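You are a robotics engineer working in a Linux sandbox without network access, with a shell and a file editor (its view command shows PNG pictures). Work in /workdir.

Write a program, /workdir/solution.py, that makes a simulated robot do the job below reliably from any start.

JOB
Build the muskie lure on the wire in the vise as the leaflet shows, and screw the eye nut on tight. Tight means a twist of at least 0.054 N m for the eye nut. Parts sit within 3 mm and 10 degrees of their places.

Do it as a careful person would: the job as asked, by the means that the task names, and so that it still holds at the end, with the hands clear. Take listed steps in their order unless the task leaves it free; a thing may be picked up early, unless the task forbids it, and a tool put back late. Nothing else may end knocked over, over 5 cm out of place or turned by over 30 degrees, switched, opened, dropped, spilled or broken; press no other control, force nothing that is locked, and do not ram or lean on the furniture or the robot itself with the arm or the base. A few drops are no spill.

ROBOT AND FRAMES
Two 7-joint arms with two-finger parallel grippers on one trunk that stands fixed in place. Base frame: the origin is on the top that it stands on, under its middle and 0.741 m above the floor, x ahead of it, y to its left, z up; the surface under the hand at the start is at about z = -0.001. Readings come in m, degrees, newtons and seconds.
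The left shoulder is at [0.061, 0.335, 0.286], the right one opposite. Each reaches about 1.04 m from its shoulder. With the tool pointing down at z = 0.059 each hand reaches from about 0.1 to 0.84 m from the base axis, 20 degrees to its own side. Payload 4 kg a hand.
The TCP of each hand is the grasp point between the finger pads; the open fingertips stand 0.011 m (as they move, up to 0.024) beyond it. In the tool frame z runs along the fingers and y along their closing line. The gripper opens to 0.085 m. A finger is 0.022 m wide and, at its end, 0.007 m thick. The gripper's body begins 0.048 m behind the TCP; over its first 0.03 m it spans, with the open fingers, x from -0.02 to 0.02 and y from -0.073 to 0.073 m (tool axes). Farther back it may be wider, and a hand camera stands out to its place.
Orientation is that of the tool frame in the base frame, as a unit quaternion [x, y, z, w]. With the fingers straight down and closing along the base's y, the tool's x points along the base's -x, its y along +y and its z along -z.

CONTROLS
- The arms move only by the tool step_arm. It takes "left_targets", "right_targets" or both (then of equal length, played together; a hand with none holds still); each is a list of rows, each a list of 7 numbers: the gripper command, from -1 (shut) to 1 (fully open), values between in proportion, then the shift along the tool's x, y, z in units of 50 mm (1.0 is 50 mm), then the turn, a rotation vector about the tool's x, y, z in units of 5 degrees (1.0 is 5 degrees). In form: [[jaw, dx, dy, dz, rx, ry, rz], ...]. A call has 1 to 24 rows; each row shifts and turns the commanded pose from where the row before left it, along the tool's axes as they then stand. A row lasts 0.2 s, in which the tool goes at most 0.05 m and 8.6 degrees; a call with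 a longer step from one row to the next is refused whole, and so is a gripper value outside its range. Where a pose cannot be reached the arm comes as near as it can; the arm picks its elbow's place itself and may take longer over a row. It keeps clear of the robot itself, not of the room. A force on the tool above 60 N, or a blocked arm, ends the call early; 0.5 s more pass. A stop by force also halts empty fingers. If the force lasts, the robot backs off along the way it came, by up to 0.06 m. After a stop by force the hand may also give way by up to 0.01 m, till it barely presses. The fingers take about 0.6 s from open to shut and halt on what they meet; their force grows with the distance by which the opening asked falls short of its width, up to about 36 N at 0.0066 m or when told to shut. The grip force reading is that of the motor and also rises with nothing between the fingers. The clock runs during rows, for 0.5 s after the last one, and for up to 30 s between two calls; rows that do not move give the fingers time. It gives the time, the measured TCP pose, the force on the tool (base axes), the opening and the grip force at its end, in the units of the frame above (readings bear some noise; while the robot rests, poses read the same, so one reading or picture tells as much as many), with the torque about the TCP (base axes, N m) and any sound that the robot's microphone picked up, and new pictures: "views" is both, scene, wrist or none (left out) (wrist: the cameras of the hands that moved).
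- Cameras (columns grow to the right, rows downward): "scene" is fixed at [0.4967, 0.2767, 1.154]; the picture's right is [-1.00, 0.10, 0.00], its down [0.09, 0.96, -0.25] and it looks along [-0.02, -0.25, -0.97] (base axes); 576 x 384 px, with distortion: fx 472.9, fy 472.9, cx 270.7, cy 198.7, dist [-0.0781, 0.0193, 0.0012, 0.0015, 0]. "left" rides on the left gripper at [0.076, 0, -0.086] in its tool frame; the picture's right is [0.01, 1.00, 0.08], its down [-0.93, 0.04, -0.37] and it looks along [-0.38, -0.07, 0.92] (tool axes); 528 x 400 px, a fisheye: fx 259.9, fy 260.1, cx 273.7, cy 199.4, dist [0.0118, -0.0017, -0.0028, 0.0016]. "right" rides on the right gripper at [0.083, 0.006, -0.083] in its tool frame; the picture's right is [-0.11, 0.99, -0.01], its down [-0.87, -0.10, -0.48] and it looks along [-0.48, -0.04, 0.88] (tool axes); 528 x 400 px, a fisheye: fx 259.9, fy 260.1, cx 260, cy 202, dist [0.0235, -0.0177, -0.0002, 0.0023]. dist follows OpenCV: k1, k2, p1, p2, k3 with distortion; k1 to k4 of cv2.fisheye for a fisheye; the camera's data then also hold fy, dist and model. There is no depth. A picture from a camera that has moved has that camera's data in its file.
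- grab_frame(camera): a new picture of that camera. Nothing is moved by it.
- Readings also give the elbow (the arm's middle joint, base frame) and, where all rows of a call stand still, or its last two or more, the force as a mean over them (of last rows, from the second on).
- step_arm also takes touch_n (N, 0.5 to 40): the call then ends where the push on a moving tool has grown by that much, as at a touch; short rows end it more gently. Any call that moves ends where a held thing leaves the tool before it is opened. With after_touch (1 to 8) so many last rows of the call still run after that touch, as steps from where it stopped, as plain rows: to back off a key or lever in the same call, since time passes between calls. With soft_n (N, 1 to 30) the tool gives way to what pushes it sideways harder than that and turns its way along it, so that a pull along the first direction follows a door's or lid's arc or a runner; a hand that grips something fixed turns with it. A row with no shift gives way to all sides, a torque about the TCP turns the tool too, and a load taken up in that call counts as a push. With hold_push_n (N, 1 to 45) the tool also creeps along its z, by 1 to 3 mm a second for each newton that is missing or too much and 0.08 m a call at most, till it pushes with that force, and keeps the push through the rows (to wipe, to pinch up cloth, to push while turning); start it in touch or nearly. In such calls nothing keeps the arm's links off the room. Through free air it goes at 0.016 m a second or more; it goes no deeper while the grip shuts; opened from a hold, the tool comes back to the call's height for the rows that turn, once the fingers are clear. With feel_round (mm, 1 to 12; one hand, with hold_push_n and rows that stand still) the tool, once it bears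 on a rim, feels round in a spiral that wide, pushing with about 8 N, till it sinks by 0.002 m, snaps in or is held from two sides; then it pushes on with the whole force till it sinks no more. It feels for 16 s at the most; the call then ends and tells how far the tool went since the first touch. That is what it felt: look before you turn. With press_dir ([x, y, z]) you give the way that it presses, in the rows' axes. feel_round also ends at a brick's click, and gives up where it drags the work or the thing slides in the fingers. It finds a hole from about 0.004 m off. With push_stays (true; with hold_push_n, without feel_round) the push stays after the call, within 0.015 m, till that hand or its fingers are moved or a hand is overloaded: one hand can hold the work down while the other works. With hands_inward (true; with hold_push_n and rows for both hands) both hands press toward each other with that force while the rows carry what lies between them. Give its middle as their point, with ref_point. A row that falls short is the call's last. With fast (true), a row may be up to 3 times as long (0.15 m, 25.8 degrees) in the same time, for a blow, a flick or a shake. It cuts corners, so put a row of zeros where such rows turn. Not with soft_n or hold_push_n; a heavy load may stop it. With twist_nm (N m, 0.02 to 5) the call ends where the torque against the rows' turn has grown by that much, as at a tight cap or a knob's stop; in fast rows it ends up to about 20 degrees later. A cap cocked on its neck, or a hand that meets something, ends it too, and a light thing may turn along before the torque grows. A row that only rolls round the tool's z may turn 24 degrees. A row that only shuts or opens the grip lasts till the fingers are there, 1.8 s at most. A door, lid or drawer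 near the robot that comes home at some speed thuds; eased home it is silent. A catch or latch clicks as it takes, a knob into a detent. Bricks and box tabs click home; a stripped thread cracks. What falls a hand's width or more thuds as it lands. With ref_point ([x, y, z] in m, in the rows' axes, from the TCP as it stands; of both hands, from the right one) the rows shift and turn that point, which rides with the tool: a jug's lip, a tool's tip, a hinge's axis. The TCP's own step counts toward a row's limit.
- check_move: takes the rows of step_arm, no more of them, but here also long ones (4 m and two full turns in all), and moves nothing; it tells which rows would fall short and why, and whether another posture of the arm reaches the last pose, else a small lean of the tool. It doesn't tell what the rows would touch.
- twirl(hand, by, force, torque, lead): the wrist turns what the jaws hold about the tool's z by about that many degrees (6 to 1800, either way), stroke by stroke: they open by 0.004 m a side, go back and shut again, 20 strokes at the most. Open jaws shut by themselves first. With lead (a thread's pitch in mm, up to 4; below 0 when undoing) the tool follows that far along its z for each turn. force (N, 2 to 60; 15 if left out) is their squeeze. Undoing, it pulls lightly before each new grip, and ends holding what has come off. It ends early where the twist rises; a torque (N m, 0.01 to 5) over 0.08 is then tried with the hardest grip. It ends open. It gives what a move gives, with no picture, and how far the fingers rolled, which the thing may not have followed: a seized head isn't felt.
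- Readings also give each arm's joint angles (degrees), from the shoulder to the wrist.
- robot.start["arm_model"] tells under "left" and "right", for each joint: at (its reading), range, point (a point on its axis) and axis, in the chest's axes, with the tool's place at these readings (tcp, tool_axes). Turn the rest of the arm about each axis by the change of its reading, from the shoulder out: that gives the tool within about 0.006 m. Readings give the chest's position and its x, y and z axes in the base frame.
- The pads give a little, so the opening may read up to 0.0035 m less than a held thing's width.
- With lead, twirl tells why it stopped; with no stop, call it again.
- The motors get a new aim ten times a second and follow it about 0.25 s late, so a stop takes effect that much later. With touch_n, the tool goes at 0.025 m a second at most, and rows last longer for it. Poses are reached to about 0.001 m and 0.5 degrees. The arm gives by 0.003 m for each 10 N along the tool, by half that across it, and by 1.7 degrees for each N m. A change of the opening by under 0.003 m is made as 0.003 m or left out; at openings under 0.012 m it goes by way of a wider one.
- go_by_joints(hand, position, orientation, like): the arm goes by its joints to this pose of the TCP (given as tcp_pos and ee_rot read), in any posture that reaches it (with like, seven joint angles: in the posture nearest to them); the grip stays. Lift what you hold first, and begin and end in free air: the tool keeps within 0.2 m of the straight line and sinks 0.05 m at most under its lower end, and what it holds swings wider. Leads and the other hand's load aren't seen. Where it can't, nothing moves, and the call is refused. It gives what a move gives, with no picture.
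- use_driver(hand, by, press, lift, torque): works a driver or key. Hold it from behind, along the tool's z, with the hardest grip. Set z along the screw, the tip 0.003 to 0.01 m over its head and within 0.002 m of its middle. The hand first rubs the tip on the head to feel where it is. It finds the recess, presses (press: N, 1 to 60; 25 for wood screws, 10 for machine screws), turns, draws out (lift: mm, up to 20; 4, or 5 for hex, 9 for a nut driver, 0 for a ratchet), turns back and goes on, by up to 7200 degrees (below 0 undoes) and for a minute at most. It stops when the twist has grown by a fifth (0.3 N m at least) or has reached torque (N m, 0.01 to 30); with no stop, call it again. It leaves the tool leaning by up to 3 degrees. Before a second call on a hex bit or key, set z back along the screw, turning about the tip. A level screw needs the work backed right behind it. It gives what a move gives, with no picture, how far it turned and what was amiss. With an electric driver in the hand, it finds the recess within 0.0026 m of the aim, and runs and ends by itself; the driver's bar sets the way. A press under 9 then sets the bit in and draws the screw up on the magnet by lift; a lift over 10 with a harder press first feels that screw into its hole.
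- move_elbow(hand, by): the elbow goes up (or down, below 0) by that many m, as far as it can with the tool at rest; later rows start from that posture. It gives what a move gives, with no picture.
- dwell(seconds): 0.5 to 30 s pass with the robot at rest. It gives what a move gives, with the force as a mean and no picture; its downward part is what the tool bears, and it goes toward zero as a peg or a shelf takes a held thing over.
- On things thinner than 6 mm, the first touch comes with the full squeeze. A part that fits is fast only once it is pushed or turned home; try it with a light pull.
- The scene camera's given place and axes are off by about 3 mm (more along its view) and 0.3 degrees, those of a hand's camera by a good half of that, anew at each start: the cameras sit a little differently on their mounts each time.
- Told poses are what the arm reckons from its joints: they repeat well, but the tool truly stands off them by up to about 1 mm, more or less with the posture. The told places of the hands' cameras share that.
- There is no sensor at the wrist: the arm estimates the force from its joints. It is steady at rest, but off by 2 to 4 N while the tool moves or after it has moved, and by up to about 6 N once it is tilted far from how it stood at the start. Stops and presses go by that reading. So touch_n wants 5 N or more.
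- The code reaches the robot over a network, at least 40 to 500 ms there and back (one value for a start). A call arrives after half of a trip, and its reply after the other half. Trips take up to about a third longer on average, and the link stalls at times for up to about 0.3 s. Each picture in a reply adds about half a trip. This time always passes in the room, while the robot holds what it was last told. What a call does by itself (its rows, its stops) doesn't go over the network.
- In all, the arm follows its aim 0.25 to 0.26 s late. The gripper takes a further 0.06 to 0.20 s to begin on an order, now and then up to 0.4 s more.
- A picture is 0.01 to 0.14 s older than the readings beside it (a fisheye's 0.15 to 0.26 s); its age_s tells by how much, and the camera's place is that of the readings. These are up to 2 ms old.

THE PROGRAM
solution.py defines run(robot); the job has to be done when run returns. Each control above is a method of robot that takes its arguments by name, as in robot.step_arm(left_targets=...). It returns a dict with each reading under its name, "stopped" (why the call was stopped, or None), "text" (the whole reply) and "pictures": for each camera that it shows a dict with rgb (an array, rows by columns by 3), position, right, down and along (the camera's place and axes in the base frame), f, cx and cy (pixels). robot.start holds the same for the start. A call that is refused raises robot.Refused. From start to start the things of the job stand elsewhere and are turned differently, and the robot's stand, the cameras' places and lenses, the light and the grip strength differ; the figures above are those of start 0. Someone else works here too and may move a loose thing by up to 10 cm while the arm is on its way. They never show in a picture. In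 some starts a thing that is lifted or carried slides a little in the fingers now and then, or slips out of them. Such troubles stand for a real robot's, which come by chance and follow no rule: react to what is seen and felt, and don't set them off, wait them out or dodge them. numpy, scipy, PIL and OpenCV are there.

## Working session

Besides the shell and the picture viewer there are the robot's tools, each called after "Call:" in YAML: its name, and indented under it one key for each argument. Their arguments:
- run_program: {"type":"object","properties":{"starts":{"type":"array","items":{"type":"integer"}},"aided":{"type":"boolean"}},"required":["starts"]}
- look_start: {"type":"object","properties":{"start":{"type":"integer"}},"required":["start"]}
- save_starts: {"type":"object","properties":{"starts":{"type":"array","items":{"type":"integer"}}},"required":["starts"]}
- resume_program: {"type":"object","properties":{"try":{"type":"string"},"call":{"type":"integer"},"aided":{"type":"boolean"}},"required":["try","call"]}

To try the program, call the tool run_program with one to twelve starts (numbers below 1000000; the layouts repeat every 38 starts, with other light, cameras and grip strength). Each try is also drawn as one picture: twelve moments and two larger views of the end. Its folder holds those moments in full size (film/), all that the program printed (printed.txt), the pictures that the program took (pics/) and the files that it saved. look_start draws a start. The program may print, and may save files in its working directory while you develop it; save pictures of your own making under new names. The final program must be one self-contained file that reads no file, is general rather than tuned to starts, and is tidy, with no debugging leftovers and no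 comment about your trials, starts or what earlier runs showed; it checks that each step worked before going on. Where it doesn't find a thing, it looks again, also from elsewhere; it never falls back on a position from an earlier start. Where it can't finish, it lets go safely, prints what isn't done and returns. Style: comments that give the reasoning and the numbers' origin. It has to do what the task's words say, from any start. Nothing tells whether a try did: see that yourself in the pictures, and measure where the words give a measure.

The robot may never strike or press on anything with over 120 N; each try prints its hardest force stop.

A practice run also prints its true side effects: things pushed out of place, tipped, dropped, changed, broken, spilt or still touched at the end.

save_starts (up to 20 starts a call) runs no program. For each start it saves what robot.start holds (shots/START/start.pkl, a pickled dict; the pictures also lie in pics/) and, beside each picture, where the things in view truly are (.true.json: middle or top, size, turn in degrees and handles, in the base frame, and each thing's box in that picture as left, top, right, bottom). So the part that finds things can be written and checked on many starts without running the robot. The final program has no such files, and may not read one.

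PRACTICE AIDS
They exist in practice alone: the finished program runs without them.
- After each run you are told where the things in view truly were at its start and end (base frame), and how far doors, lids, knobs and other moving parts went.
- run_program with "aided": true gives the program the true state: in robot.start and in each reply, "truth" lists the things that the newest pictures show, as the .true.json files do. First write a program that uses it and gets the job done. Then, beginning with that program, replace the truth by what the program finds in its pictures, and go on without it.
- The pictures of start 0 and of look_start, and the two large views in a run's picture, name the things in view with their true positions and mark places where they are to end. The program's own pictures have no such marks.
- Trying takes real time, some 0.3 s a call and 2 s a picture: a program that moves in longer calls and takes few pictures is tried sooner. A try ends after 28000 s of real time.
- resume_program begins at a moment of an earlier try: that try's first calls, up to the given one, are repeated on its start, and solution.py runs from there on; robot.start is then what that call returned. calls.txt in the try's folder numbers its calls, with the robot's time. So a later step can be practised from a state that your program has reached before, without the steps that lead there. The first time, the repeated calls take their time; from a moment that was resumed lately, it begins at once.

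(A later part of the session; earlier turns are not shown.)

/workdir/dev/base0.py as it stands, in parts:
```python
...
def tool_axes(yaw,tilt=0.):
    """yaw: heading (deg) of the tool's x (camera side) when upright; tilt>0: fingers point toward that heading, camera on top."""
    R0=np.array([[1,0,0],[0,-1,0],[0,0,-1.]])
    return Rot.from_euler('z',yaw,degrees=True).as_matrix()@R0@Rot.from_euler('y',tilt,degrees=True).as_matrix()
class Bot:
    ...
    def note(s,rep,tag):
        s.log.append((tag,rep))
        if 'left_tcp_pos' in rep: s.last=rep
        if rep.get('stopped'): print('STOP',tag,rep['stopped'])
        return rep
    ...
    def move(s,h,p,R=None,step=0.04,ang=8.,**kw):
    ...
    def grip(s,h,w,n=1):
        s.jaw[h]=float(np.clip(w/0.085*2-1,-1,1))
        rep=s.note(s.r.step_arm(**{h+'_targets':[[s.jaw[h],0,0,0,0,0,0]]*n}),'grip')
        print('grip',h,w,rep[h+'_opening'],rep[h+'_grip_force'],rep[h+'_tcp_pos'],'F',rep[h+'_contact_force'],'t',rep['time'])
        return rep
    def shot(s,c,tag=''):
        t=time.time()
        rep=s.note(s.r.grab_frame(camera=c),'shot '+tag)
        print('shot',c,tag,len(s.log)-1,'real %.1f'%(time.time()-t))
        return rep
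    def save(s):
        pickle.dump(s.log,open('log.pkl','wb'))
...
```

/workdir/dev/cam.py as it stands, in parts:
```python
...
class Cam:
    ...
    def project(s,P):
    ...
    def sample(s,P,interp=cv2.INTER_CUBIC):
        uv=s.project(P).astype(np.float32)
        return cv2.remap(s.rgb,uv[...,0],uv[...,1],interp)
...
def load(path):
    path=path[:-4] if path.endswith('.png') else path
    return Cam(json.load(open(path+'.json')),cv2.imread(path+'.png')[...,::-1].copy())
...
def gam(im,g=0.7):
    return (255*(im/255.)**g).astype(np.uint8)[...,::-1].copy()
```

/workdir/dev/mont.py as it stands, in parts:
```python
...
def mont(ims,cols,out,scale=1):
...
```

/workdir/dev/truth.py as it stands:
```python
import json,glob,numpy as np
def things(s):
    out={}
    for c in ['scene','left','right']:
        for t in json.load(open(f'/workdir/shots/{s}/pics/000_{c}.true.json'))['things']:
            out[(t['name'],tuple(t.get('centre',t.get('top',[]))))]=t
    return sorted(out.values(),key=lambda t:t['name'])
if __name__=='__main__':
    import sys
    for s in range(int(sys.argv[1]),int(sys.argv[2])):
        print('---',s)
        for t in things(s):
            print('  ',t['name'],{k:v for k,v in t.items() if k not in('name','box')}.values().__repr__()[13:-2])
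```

View /workdir/view/a.png

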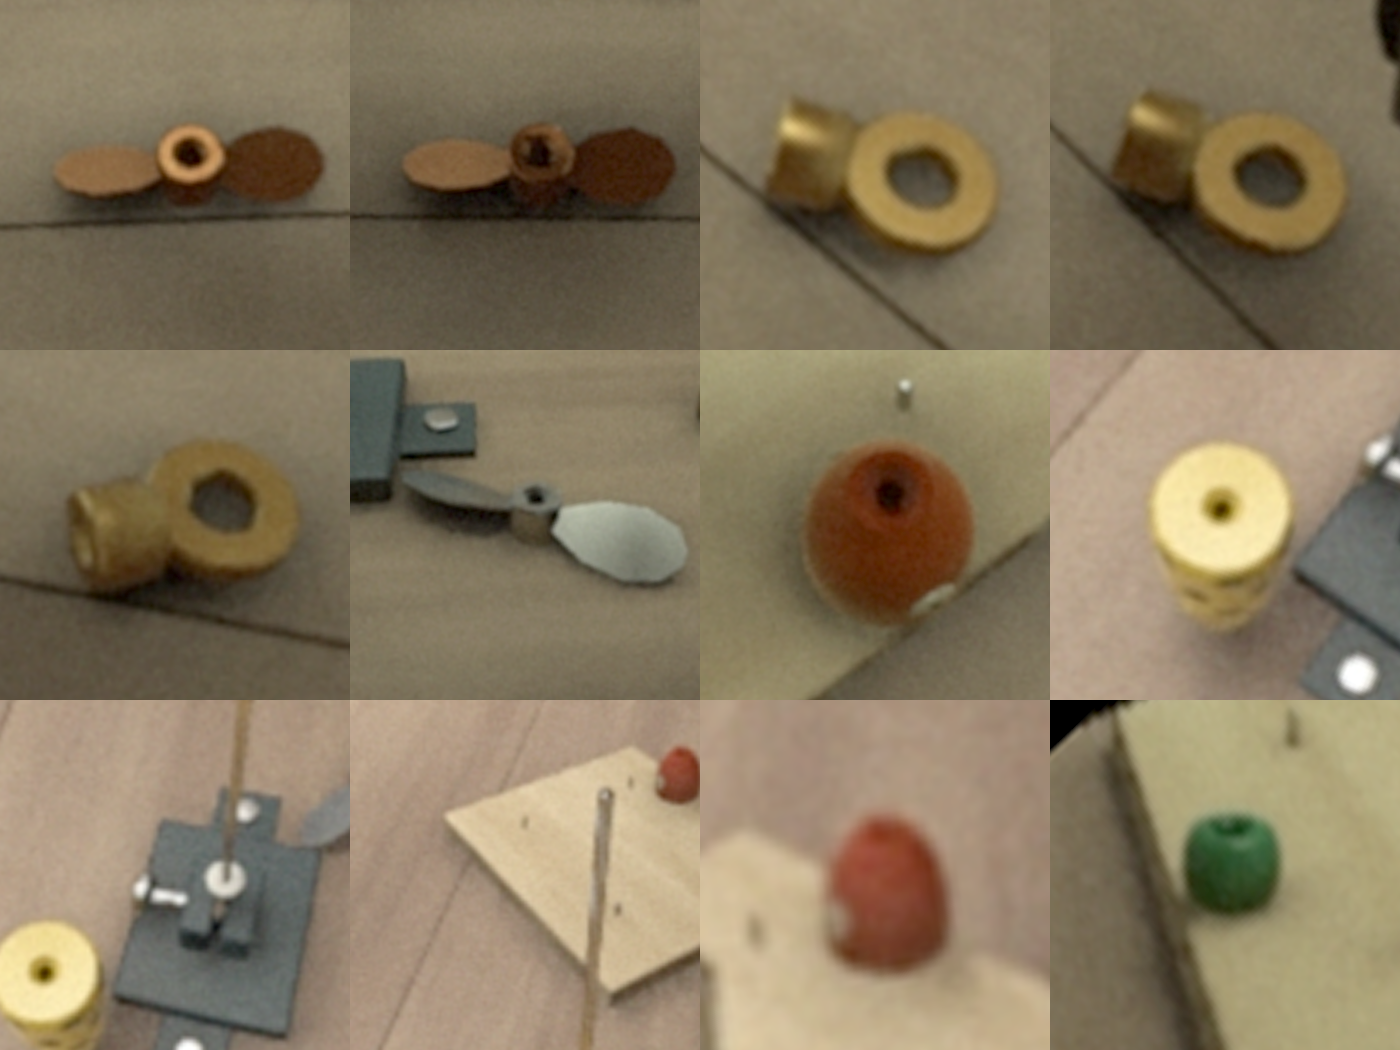

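View /workdir/view/b.png

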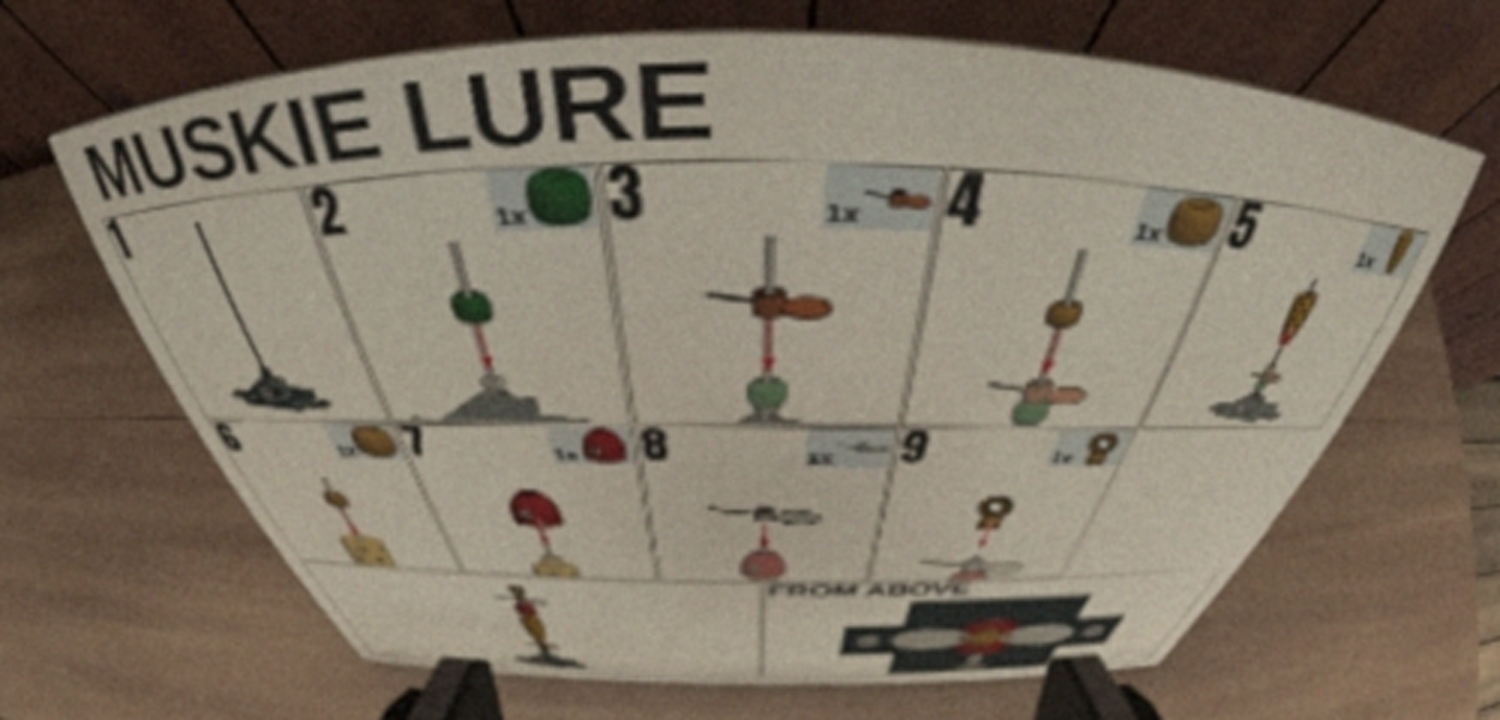

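```bash
cd /workdir/dev; cat > grid.py <<'E'
from cam import *
def crop(c,u,v,h,z=8,g=0.7):
    im=gam(c.rgb,g); im=cv2.copyMakeBorder(im,h,h,h,h,cv2.BORDER_CONSTANT)[v:v+2*h,u:u+2*h]
    im=cv2.resize(im,None,fx=z,fy=z,interpolation=cv2.INTER_CUBIC)
    for x in range(u-h,u+h):
        if x%10==0:
            X=int((x-u+h+.5)*z); cv2.line(im,(X,0),(X,8),(255,0,0)); cv2.putText(im,str(x),(X-10,20),0,0.35,(255,0,0))
    for y in range(v-h,v+h):
        if y%10==0:
            Y=int((y-v+h+.5)*z); cv2.line(im,(0,Y),(8,Y),(255,0,0)); cv2.putText(im,str(y),(10,Y+4),0,0.35,(255,0,0))
    return im
E
python3 -c "
from grid import *; from mont import mont
d='../runs/003_start9/pics/'
L=lambda n:load(d+n)
mont([crop(L('045_right'),300,150,25),crop(L('047_left'),455,240,25),crop(L('000_right'),335,140,25),crop(L('000_left'),180,145,25)],4,'../view/a.png')
# rectify leaflets of all starts
from truth import things
ims=[]
for s in range(40):
    T=[t for t in things(s) if t['name']=='lure leaflet']
    if not T: continue
    t=T[0]; c=load(f'../shots/{s}/pics/000_scene'); y=np.radians(t['yaw']); ex=np.array([np.cos(y),np.sin(y),0]); ey=np.array([-np.sin(y),np.cos(y),0])
    w,dd,h=t['size']; up=ey*dd+np.array([0,0,h])
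    u=np.linspace(-.53,.53,300); v=np.linspace(.53,-.53,230)
    ims.append(c.sample(np.array(t['centre'])+u[None,:,None]*ex*w+v[:,None,None]*up)[...,::-1])
mont(ims,6,'../view/b.png')
"
```

```text
(no output)
```

View /workdir/view/a.png

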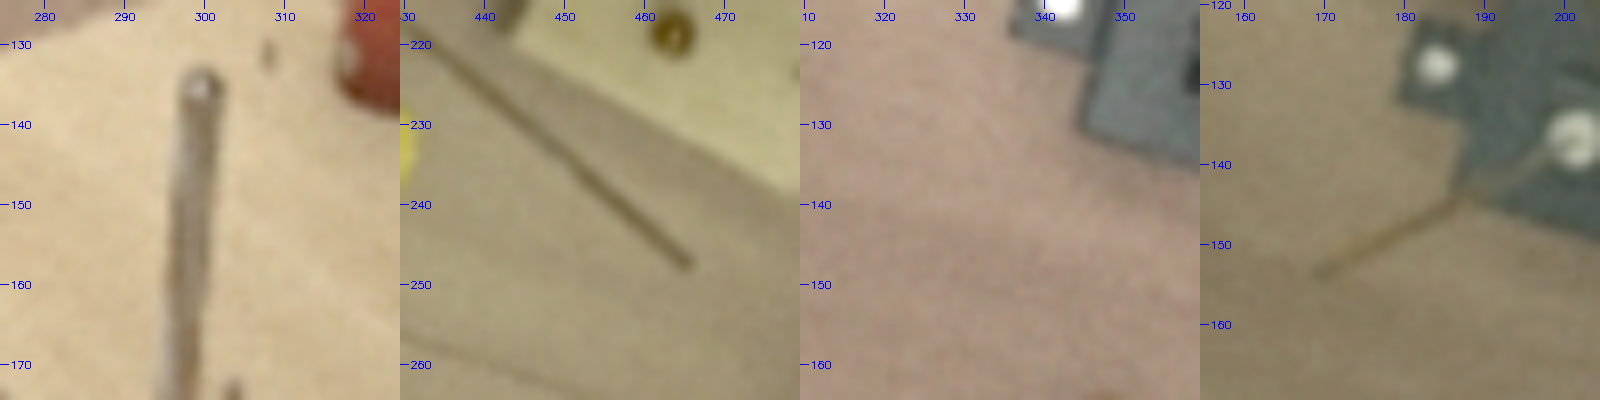

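View /workdir/view/b.png

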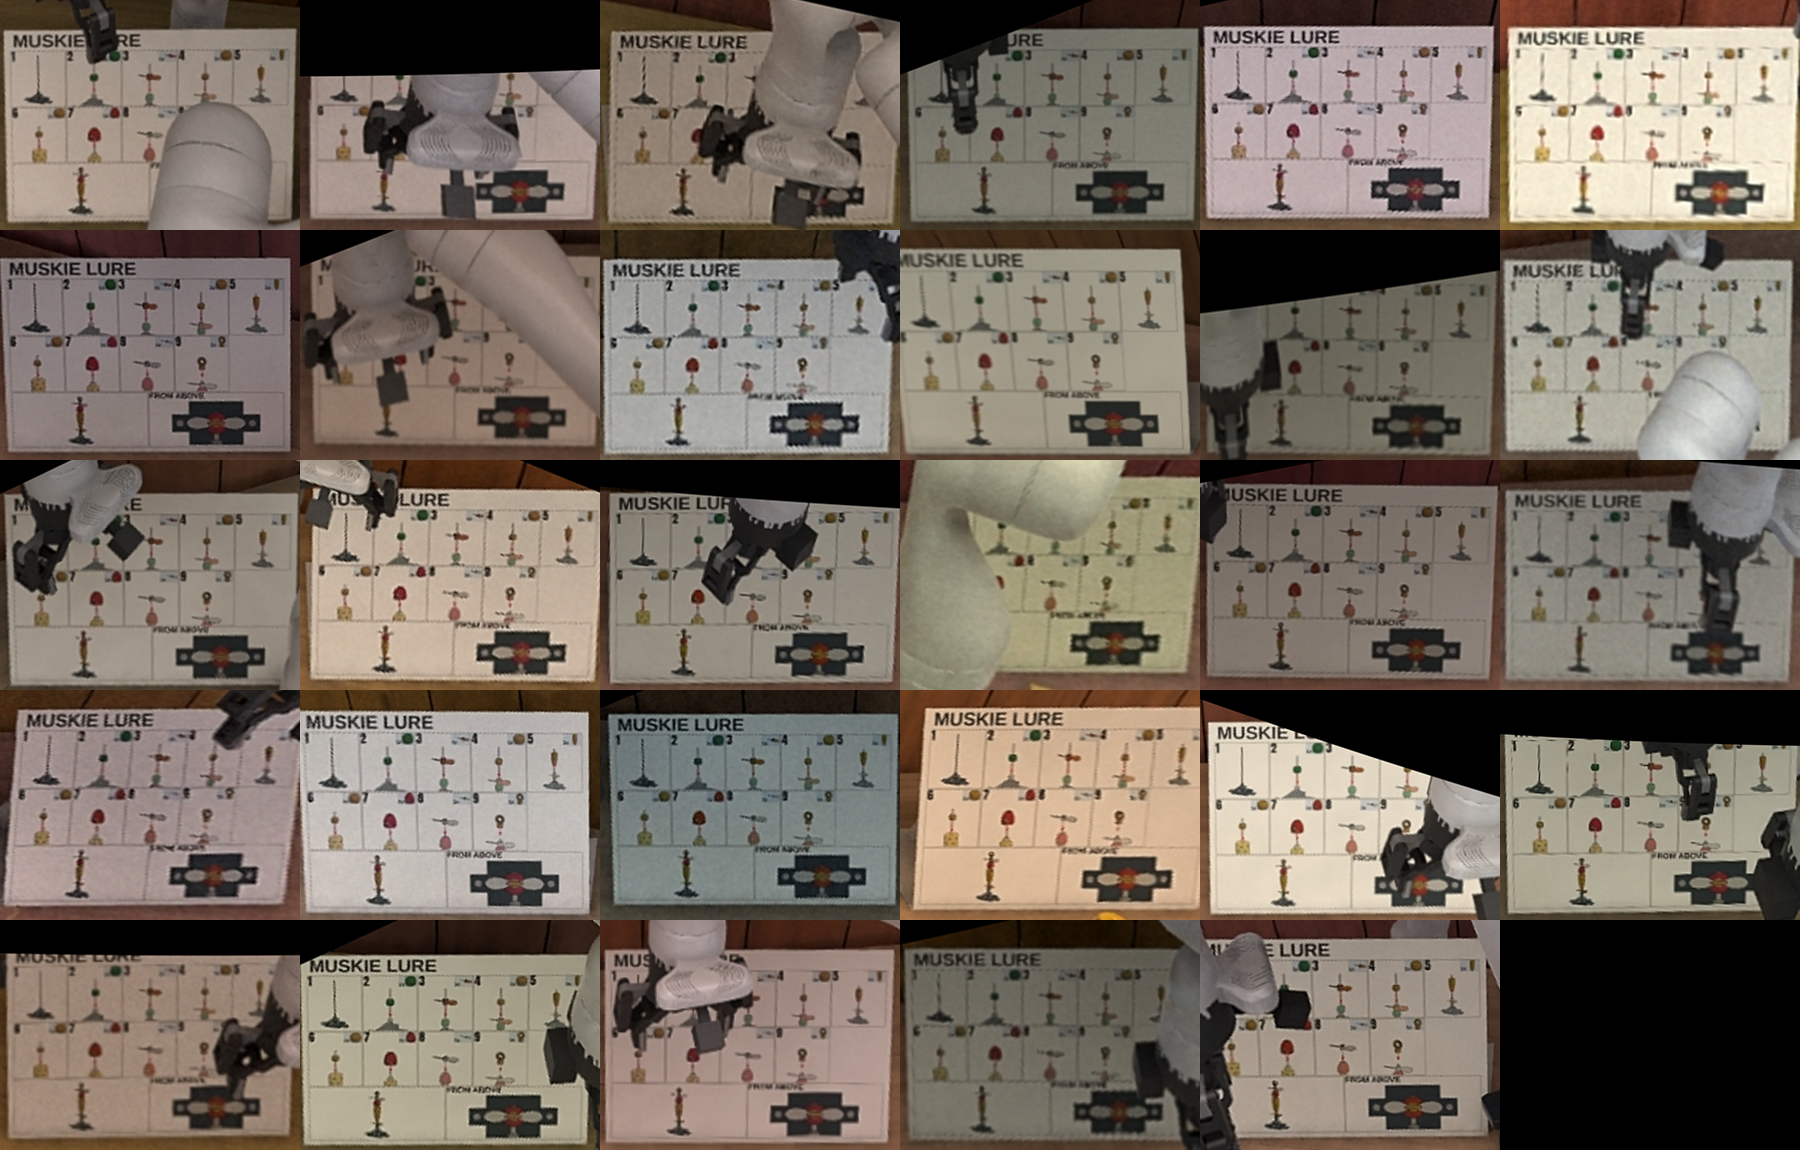

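```bash
cd /workdir/dev; python3 -c "
from grid import *; from mont import mont
d='../runs/003_start9/pics/'
L=lambda n:load(d+n)
cs=[L('045_right'),L('047_left'),L('000_left')]
uv=[(299.8,135.2),(465,247.2),(169.5,153.5)]
P=tri(cs,uv);print(P,[c.project(P) for c in cs],[np.linalg.norm(c.p-P) for c in cs])
print(tri(cs[:2],uv[:2]))
for z in (0.04,0.035,0.03,0.02): print(z,[c.project([P[0],P[1],z]) for c in cs])
ims=[]
for n in ['045_right','047_left','004_left','002_left']:
    c=L(n); u,v=c.project([P[0],P[1],0.02]).astype(int); ims.append(crop(c,u,v,50,4))
mont(ims,4,'../view/a.png')
"
```

```text
[0.29489917 0.10552879 0.20841056] [array([298.02123991, 135.80906773]), array([466.52708205, 246.61102892]), array([170.94331423, 153.04139907])] [np.float64(0.15200430637589615), np.float64(0.39009286097663787), np.float64(0.32578390800867757)]
[0.29493795 0.10773076 0.20781512]
0.04 [array([286.26005967, 268.93102546]), array([412.01923212, 202.14860122]), array([202.27399337, 136.76942643])]
0.035 [array([286.06036876, 270.92589261]), array([410.75830882, 201.1983854 ]), array([202.89497572, 136.45844735])]
0.03 [array([285.86614103, 272.85944149]), array([409.5150788 , 200.26456387]), array([203.50401029, 136.15387806])]
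0.02 [array([285.49328842, 276.55277924]), array([407.08063309, 198.44471081]), array([204.68755681, 135.56321003])]
```

View /workdir/view/a.png

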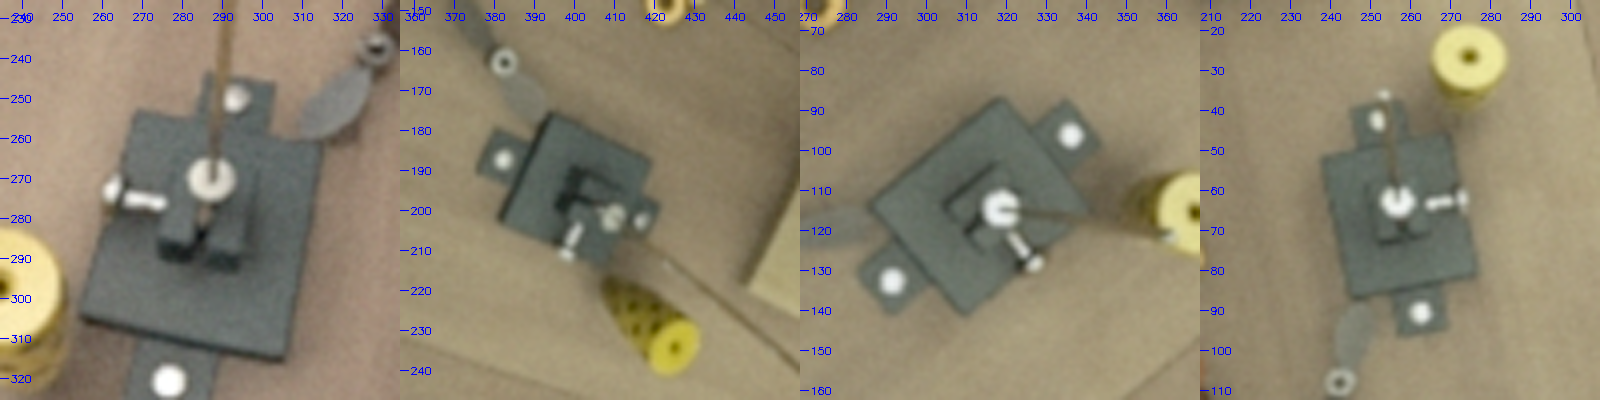

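```bash
cd /workdir; cat > dev/e2.py <<'E'
def run(robot):
    b=Bot(robot)
    try:
        h='left'
        def pr(t,r): print(t,r['time'],r[h+'_tcp_pos'],r[h+'_ee_rot'],r[h+'_contact_force'],r[h+'_moment'])
        b.move('right',[0.25,-0.3,0.45])
        W=np.array([0.295,0.106,0.209])
        b.move(h,W+[0,0,0.15],tool_axes(-150))
        for yaw in (-150,-60,30,110):
            r=b.move(h,W+[0,0,0.04],tool_axes(yaw)); pr('m',r)
            for i in range(2):
                r=b.note(robot.dwell(seconds=0.5),'dwell'); pr('d',r)
            b.shot(h,'tip')
        print(r['text'])
        r=b.move(h,W+[0,0,0.04],tool_axes(0)); pr('m',r)
        for i in range(2):
            r=b.note(robot.step_arm(left_targets=[[1,0,0,0,0,0,0]]),'z'); pr('z',r)
        for d in (0.3,0.3,0.3,-0.3,-0.3,-0.3,5,-5):
            r=b.note(robot.step_arm(left_targets=[[1,d/50,0,0,0,0,0]]),'s'); pr('s%.1f'%d,r)
        r=b.note(robot.step_arm(left_targets=[[1,.9,0,0,0,0,0]]*3),'s'); pr('fast',r)
        r=b.note(robot.step_arm(left_targets=[[1,-.9,0,0,0,0,0]]*3),'s'); pr('fast',r)
        r=b.note(robot.dwell(seconds=1.5),'dwell'); pr('d',r)
        for w in (0.06,0.04,0.03,0.02,0.012,0):
            b.grip(h,w,2); b.shot(h,'fingers')
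        # the other hand looks at this gripper
        b.move(h,[0.36,0.16,0.42],tool_axes(0))
        b.move('right',[0.33,-0.2,0.50],tool_axes(90,0))
        b.move('right',[0.38,-0.02,0.45],tool_axes(90,95))
        b.note(robot.dwell(seconds=0.5),'dwell')
        b.shot('right','gripper')
        b.move(h,[0.36,0.16,0.42],tool_axes(90));b.note(robot.dwell(seconds=0.5),'dwell')
        b.shot('right','gripper')
        b.grip(h,0.04,2); b.shot('right','gripper')
        b.grip(h,0.085,2); b.shot('right','gripper')
        b.move(h,[0.36,0.16,0.42],tool_axes(0))
        b.move(h,[0.36,0.16,0.42],tool_axes(-90));b.note(robot.dwell(seconds=0.5),'dwell')
        b.shot('right','gripper')
    finally:
        b.save()
E
cat dev/base0.py dev/e2.py > solution.py
```

```text
(no output)
```

Call:
run_program:
  starts: [9]
  aided: true

```text
start 9: the program ran to its end; ended at 76 s after 60 calls; force stops 0; side effects: none; picture: runs/004_start9/film.png
truly, at the start (base frame, m): green bead middle [0.379, -0.12, 0.018], turned 14.0 degrees; small copper propeller middle [0.419, 0.147, 0.003], turned -103.0 degrees; brass bead middle [0.156, 0.162, 0.003], turned 47.0 degrees; spotted lure body middle [0.244, 0.067, 0.033], turned 135.0 degrees; brass bead middle [0.266, -0.087, 0.017], turned -162.0 degrees; lure head middle [0.375, 0.401, 0.027], turned -64.0 degrees; large steel propeller middle [0.353, 0.17, 0.003], turned -130.0 degrees; eye nut middle [0.398, 0.077, 0.002], turned -159.0 degrees; lure leaflet middle [0.538, -0.208, 0.128], turned -103.0 degrees; peg board middle [0.308, -0.126, 0.018], turned -104.0 degrees; peg board middle [0.336, 0.345, 0.008], turned -57.0 degrees
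truly, at the end (base frame, m): green bead middle [0.379, -0.12, 0.018], turned 14.0 degrees; small copper propeller middle [0.419, 0.147, 0.003], turned -103.0 degrees; brass bead middle [0.156, 0.162, 0.003], turned 47.0 degrees; spotted lure body middle [0.244, 0.067, 0.033], turned 135.0 degrees; brass bead middle [0.266, -0.087, 0.017], turned -162.0 degrees; lure head middle [0.375, 0.401, 0.027], turned -64.0 degrees; large steel propeller middle [0.353, 0.17, 0.003], turned -130.0 degrees; eye nut middle [0.398, 0.077, 0.002], turned -159.0 degrees; lure leaflet middle [0.538, -0.208, 0.128], turned -103.0 degrees
1.5, 2.0] [0.25, 0.03, -0.11]
s5.0 36.0 [0.3005, 0.1053, 0.2496] [1.0, 0.002, 0.001, -0.002] [0.8, -1.7, 0.8] [0.06, 0.27, 0.14]
s-5.0 36.9 [0.2952, 0.1055, 0.2495] [1.0, 0.001, 0.001, -0.003] [1.0, -1.8, 0.6] [0.08, 0.24, -0.02]
fast 38.3 [0.4307, 0.1059, 0.2489] [1.0, 0.002, -0.001, -0.003] [-1.5, -1.8, 0.1] [0.05, -0.11, -0.09]
fast 39.6 [0.2952, 0.1059, 0.2495] [1.0, 0.001, 0.003, -0.001] [0.0, -2.1, 0.5] [0.3, 0.14, -0.09]
d 41.7 [0.2957, 0.1063, 0.2495] [1.0, 0.001, 0.0, -0.001] [-0.2, -1.8, 0.7] [0.22, 0.02, -0.04]
grip left 0.06 0.0605 0.0 [0.2957, 0.1063, 0.2495] F [-0.2, -1.8, 0.7] t 43.0
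shot left fingers 34 real 1.1
grip left 0.04 0.0403 0.1 [0.2957, 0.1063, 0.2494] F [-0.1, -1.8, 0.7] t 44.7
shot left fingers 36 real 1.2
grip left 0.03 0.0305 0.0 [0.2957, 0.1063, 0.2494] F [-0.2, -1.9, 0.6] t 46.3
shot left fingers 38 real 0.9
grip left 0.02 0.0204 0.1 [0.2957, 0.1063, 0.2494] F [-0.1, -1.7, 0.6] t 47.8
shot left fingers 40 real 0.9
grip left 0.012 0.0123 0.0 [0.2957, 0.1063, 0.2494] F [-0.2, -1.8, 0.7] t 49.4
shot left fingers 42 real 0.9
grip left 0 0.0 31.5 [0.2957, 0.1064, 0.2494] F [-0.2, -1.8, 0.6] t 51.1
shot left fingers 44 real 1.3
move left [0.36 0.16 0.42] err [ 0.1 -0.4 -0.2] [ 0.    0.   -0.11] J [43.8, 4.0, 15.9, 81.7, -1.1, 94.4, -28.1] F [-0.6, -0.6, -0.4] [-0.08, 0.01, -0.13] t 53.1 real 1.6
move right [ 0.33 -0.2   0.5 ] err [1.2 0.1 0.5] [-0.24 -0.24 -0.08] J [20.9, 0.6, -4.9, 70.2, 0.4, 109.1, 64.4] F [0.0, 0.6, -1.3] [-0.48, -0.18, -0.2] t 56.2 real 2.7
move right [ 0.38 -0.02  0.45] err [ 0.3 -0.2  0.2] [-0.24  0.16  0.22] J [6.3, 19.6, 7.7, 126.2, -93.8, 96.8, 145.2] F [1.9, -1.5, -2.9] [0.14, 0.12, 0.04] t 59.3 real 2.9
shot right gripper 49 real 1.8
move left [0.36 0.16 0.42] err [ 0.  -0.8 -0.3] [-0.16  0.    0.16] J [46.0, 3.9, 18.2, 81.9, -1.2, 94.3, -117.8] F [-0.1, -1.9, 0.7] [0.19, -0.08, -0.23] t 63.8 real 2.6
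shot right gripper 52 real 1.1
grip left 0.04 0.04 0.0 [0.3602, 0.1592, 0.4198] F [0.4, -1.5, 0.4] t 66.7
shot right gripper 54 real 1.0
grip left 0.085 0.0851 0.1 [0.3602, 0.1592, 0.4198] F [0.4, -1.5, 0.5] t 68.4
shot right gripper 56 real 0.9
move left [0.36 0.16 0.42] err [-0.2  0.  -0.3] [-0.34 -0.11  0.  ] J [40.2, 4.0, 12.3, 81.8, -1.1, 94.3, -28.0] F [0.3, -1.7, -0.9] [0.11, 0.14, -0.09] t 71.8 real 2.3
move left [0.36 0.16 0.42] err [-0.1  0.  -0.2] [ 0.08 -0.08  0.08] J [42.1, 4.0, 14.0, 81.7, -0.8, 94.4, 61.9] F [-0.3, -2.9, 0.9] [0.23, 0.1, -0.07] t 74.8 real 2.6
shot right gripper 60 real 0.9
```

```bash
cd /workdir; d=$(ls -d runs/* | tail -1); echo $d; cut -c1-200 $d/printed.txt; ls $d/pics | grep png | tr '\n' ' '
```

```text
runs/004_start9
move right [ 0.25 -0.3   0.45] err [-1.5 -0.4 -0.1]  J [27.0, -16.9, 11.3, 93.6, 3.1, 102.8, 164.5] F [0.3, 1.8, -0.3] [-0.55, -0.09, -0.2] t 2.1 real 1.7
move left [0.295 0.106 0.359] err [ 0.3 -0.5 -0.8] [-0.36  0.02  0.2 ] J [44.8, 2.0, 1.3, 95.0, 0.1, 83.4, 106.8] F [0.1, -3.2, 0.2] [0.55, 0.16, 0.04] t 3.7 real 1.2
move left [0.295 0.106 0.249] err [0.3 0.2 0.1] [ 0.28 -0.16 -0.27] J [43.7, 6.1, 0.4, 111.5, 0.0, 62.1, 106.4] F [0.2, -2.4, 0.4] [0.31, 0.14, 0.13] t 5.0 real 1.0
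m 5.0 [0.2953, 0.1062, 0.2491] [-0.261, 0.965, -0.002, 0.002] [0.2, -2.4, 0.4] [0.31, 0.14, 0.13]
d 6.2 [0.2955, 0.1063, 0.2496] [-0.261, 0.965, -0.003, 0.002] [0.1, -2.5, 0.1] [0.31, 0.17, 0.12]
d 7.3 [0.2955, 0.1063, 0.2496] [-0.261, 0.965, -0.003, 0.002] [0.1, -2.6, 0.2] [0.32, 0.18, 0.11]
shot left tip 6 real 1.1
move left [0.295 0.106 0.249] err [ 0.2 -0.3  0.3] [ 0.24 -0.27  0.  ] J [48.4, 6.3, 5.3, 111.3, -0.4, 62.6, 17.0] F [1.2, -1.9, 1.5] [0.28, 0.15, 0.01] t 10.7 real 2.3
m 10.7 [0.2952, 0.1057, 0.2493] [0.866, -0.5, -0.001, -0.003] [1.2, -1.9, 1.5] [0.28, 0.15, 0.01]
d 12.1 [0.2952, 0.1057, 0.2494] [0.866, -0.501, -0.001, -0.003] [1.1, -2.0, 1.5] [0.27, 0.16, 0.02]
d 13.3 [0.2952, 0.1057, 0.2494] [0.866, -0.501, -0.001, -0.003] [1.2, -2.0, 1.5] [0.28, 0.16, 0.03]
shot left tip 10 real 1.1
move left [0.295 0.106 0.249] err [ 0.3 -0.2  0.3] [-0.38 -0.34 -0.13] J [52.6, 5.9, 10.7, 111.7, -1.8, 62.2, -71.3] F [0.5, -1.7, 0.1] [0.18, 0.07, 0.05] t 16.6 real 2.3
m 16.6 [0.2953, 0.1058, 0.2493] [0.966, 0.26, -0.002, 0.004] [0.5, -1.7, 0.1] [0.18, 0.07, 0.05]
d 17.8 [0.2954, 0.1058, 0.2493] [0.966, 0.259, -0.002, 0.004] [0.5, -1.8, 0.0] [0.18, 0.06, 0.04]
d 18.9 [0.2954, 0.1058, 0.2493] [0.966, 0.259, -0.002, 0.004] [0.6, -1.8, 0.0] [0.18, 0.08, 0.05]
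shot left tip 14 real 1.1
move left [0.295 0.106 0.249] err [ 0.6 -0.3  0.6] [-0.09  0.07 -0.2 ] J [57.3, 6.1, 15.2, 111.5, -1.6, 62.6, -151.6] F [-0.5, -2.7, 1.3] [0.25, 0.01, -0.05] t 22.0 real 2.2
m 22.0 [0.2956, 0.1057, 0.2496] [0.572, 0.82, 0.001, 0.0] [-0.5, -2.7, 1.3] [0.25, 0.01, -0.05]
d 23.2 [0.2955, 0.1057, 0.2496] [0.573, 0.82, 0.001, 0.0] [-0.4, -2.7, 1.3] [0.23, 0.01, -0.06]
d 24.4 [0.2955, 0.1057, 0.2496] [0.573, 0.82, 0.001, 0.0] [-0.4, -2.7, 1.3] [0.25, 0.01, -0.06]
shot left tip 18 real 1.0
time: 24.4
left_tcp_pos: [0.2955, 0.1057, 0.2496]
left_ee_rot: [0.573, 0.82, 0.001, 0.0]
left_contact_force: [-0.4, -2.7, 1.3]
left_mean force: [-0.36, -2.72, 1.27]
left_moment: [0.25, 0.01, -0.06]
left_opening: 0.0851
left_grip_force: 0.1
left_joint angles: [57.3, 6.1, 15.2, 111.5, -1.6, 62.6, -151.5]
left_elbow: [0.0899, 0.2941, 0.704]
right_tcp_pos: [0.249, -0.3, 0.4499]
right_ee_rot: [-0.001, 1.0, 0.001, 0.0]
right_contact_force: [0.3, 1.8, -0.4]
right_mean force: [0.24, 1.78, -0.42]
right_moment: [-0.55, -0.11, -0.22]
right_opening: 0.0851
right_grip_force: 0.1
right_joint angles: [27.1, -16.7, 11.2, 93.6, 3.2, 102.8, 164.4]
right_elbow: [-0.044, -0.39, 0.689]
chest position: [-0.0, -0.0001, 0.2859]
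chest axes: [[1.0, 0.0, 0.0], [0.0, 1.0, 0.0], [0.0, 0.0, 1.0]]
move left [0.295 0.106 0.249] err [ 0.7 -0.7  0.6] [0.34 0.11 0.11] J [52.2, 6.3, 9.6, 111.3, -0.9, 62.7, -42.3] F [-0.4, -1.8, 1.5] [0.08, 0.14, -0.05] t 28.1 real 2.6
m 28.1 [0.2957, 0.1053, 0.2496] [1.0, -0.001, 0.001, -0.003] [-0.4, -1.8, 1.5] [0.08, 0.14, -0.05]
z 29.0 [0.2957, 0.1052, 0.2498] [1.0, 0.001, 0.001, -0.002] [-0.5, -1.7, 1.5] [0.07, 0.14, -0.07]
z 29.9 [0.2957, 0.1052, 0.2497] [1.0, 0.001, 0.001, -0.002] [-0.5, -1.7, 1.6] [0.07, 0.12, -0.07]
s0.3 30.8 [0.2957, 0.1052, 0.2497] [1.0, 0.001, 0.001, -0.002] [-0.4, -1.7, 1.6] [0.08, 0.13, -0.07]
s0.3 31.6 [0.2957, 0.1052, 0.2497] [1.0, 0.001, 0.001, -0.002] [-0.5, -1.8, 1.5] [0.08, 0.12, -0.05]
s0.3 32.5 [0.2967, 0.1056, 0.2496] [1.0, 0.002, 0.001, -0.002] [-0.9, -1.6, 1.7] [0.12, 0.06, -0.08]
s-0.3 33.4 [0.2966, 0.1055, 0.2496] [1.0, 0.001, 0.001, -0.002] [-0.8, -1.7, 1.7] [0.16, 0.07, -0.08]
s-0.3 34.2 [0.2954, 0.1053, 0.2496] [1.0, 0.001, 0.001, -0.002] [-0.7, -1.4, 2.0] [0.23, 0.0, -0.1]
s-0.3 35.1 [0.2955, 0.1053, 0.2497] [1.0, 0.001, 0.001, -0.002] [-0.6, -1.5, 2.0] [0.25, 0.03, -0.11]
s5.0 36.0 [0.3005, 0.1053, 0.2496] [1.0, 0.002, 0.001, -0.002] [0.8, -1.7, 0.8] [0.06, 0.27, 0.14]
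s-5.0 36.9 [0.2952, 0.1055, 0.2495] [1.0, 0.001, 0.001, -0.003] [1.0, -1.8, 0.6] [0.08, 0.24, -0.02]
fast 38.3 [0.4307, 0.1059, 0.2489] [1.0, 0.002, -0.001, -0.003] [-1.5, -1.8, 0.1] [0.05, -0.11, -0.09]
fast 39.6 [0.2952, 0.1059, 0.2495] [1.0, 0.001, 0.003, -0.001] [0.0, -2.1, 0.5] [0.3, 0.14, -0.09]
d 41.7 [0.2957, 0.1063, 0.2495] [1.0, 0.001, 0.0, -0.001] [-0.2, -1.8, 0.7] [0.22, 0.02, -0.04]
grip left 0.06 0.0605 0.0 [0.2957, 0.1063, 0.2495] F [-0.2, -1.8, 0.7] t 43.0
shot left fingers 34 real 1.1
grip left 0.04 0.0403 0.1 [0.2957, 0.1063, 0.2494] F [-0.1, -1.8, 0.7] t 44.7
shot left fingers 36 real 1.2
grip left 0.03 0.0305 0.0 [0.2957, 0.1063, 0.2494] F [-0.2, -1.9, 0.6] t 46.3
shot left fingers 38 real 0.9
grip left 0.02 0.0204 0.1 [0.2957, 0.1063, 0.2494] F [-0.1, -1.7, 0.6] t 47.8
shot left fingers 40 real 0.9
grip left 0.012 0.0123 0.0 [0.2957, 0.1063, 0.2494] F [-0.2, -1.8, 0.7] t 49.4
shot left fingers 42 real 0.9
grip left 0 0.0 31.5 [0.2957, 0.1064, 0.2494] F [-0.2, -1.8, 0.6] t 51.1
shot left fingers 44 real 1.3
move left [0.36 0.16 0.42] err [ 0.1 -0.4 -0.2] [ 0.    0.   -0.11] J [43.8, 4.0, 15.9, 81.7, -1.1, 94.4, -28.1] F [-0.6, -0.6, -0.4] [-0.08, 0.01, -0.13] t 53.1 real 1.6
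move right [ 0.33 -0.2   0.5 ] err [1.2 0.1 0.5] [-0.24 -0.24 -0.08] J [20.9, 0.6, -4.9, 70.2, 0.4, 109.1, 64.4] F [0.0, 0.6, -1.3] [-0.48, -0.18, -0.2] t 56.2 real 2.7
move right [ 0.38 -0.02  0.45] err [ 0.3 -0.2  0.2] [-0.24  0.16  0.22] J [6.3, 19.6, 7.7, 126.2, -93.8, 96.8, 145.2] F [1.9, -1.5, -2.9] [0.14, 0.12, 0.04] t 59.3 real 2.9
shot right gripper 49 real 1.8
move left [0.36 0.16 0.42] err [ 0.  -0.8 -0.3] [-0.16  0.    0.16] J [46.0, 3.9, 18.2, 81.9, -1.2, 94.3, -117.8] F [-0.1, -1.9, 0.7] [0.19, -0.08, -0.23] t 63.8 real 2.6
shot right gripper 52 real 1.1
grip left 0.04 0.04 0.0 [0.3602, 0.1592, 0.4198] F [0.4, -1.5, 0.4] t 66.7
shot right gripper 54 real 1.0
grip left 0.085 0.0851 0.1 [0.3602, 0.1592, 0.4198] F [0.4, -1.5, 0.5] t 68.4
shot right gripper 56 real 0.9
move left [0.36 0.16 0.42] err [-0.2  0.  -0.3] [-0.34 -0.11  0.  ] J [40.2, 4.0, 12.3, 81.8, -1.1, 94.3, -28.0] F [0.3, -1.7, -0.9] [0.11, 0.14, -0.09] t 71.8 real 2.3
move left [0.36 0.16 0.42] err [-0.1  0.  -0.2] [ 0.08 -0.08  0.08] J [42.1, 4.0, 14.0, 81.7, -0.8, 94.4, 61.9] F [-0.3, -2.9, 0.9] [0.23, 0.1, -0.07] t 74.8 real 2.6
shot right gripper 60 real 0.9
000_left.png 000_right.png 000_scene.png 007_left.png 012_left.png 017_left.png 022_left.png 041_left.png 044_left.png 046_left.png 048_left.png 050_left.png 053_left.png 059_right.png 063_right.png 065_right.png 067_right.png 072_right.png 
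```

```bash
cd /workdir/dev; cat > t3.py <<'E'
from grid import *; from mont import mont
from base0 import *
d='../runs/004_start9/pics/'
L=lambda n:load(d+n)
W=np.array([0.295,0.106,0.209])
ims=[]
for n in ['007_left','012_left','017_left','022_left']:
    c=L(n); print(c.project(W)); u,v=c.project(W).astype(int); ims.append(crop(c,u,v,25,8))
mont(ims,4,'../view/a.png')
T=np.array([0.36,0.16,0.42])
ims=[]
for n in ['059_right','063_right','065_right','067_right']:
    c=L(n)
    x=np.linspace(-.08,.12,401); z=np.linspace(.27,-.03,601)
    im=gam(c.sample(T+x[None,:,None]*np.array([1,0,0])+z[:,None,None]*np.array([0,0,1.])),0.55)
    for X in range(0,401,40): cv2.line(im,(X,0),(X,600),(255,0,0) if X!=160 else (0,0,255),1)
    for Y in range(20,601,40): cv2.line(im,(0,Y),(400,Y),(255,0,0) if Y!=540 else (0,0,255),1)
    ims.append(im)
mont(ims,4,'../view/b.png')
E
python3 t3.py
```

```text
[246.82145295 245.76865044]
[246.55162333 247.07234663]
[245.15321866 246.51951475]
[245.63608051 246.11787727]
```

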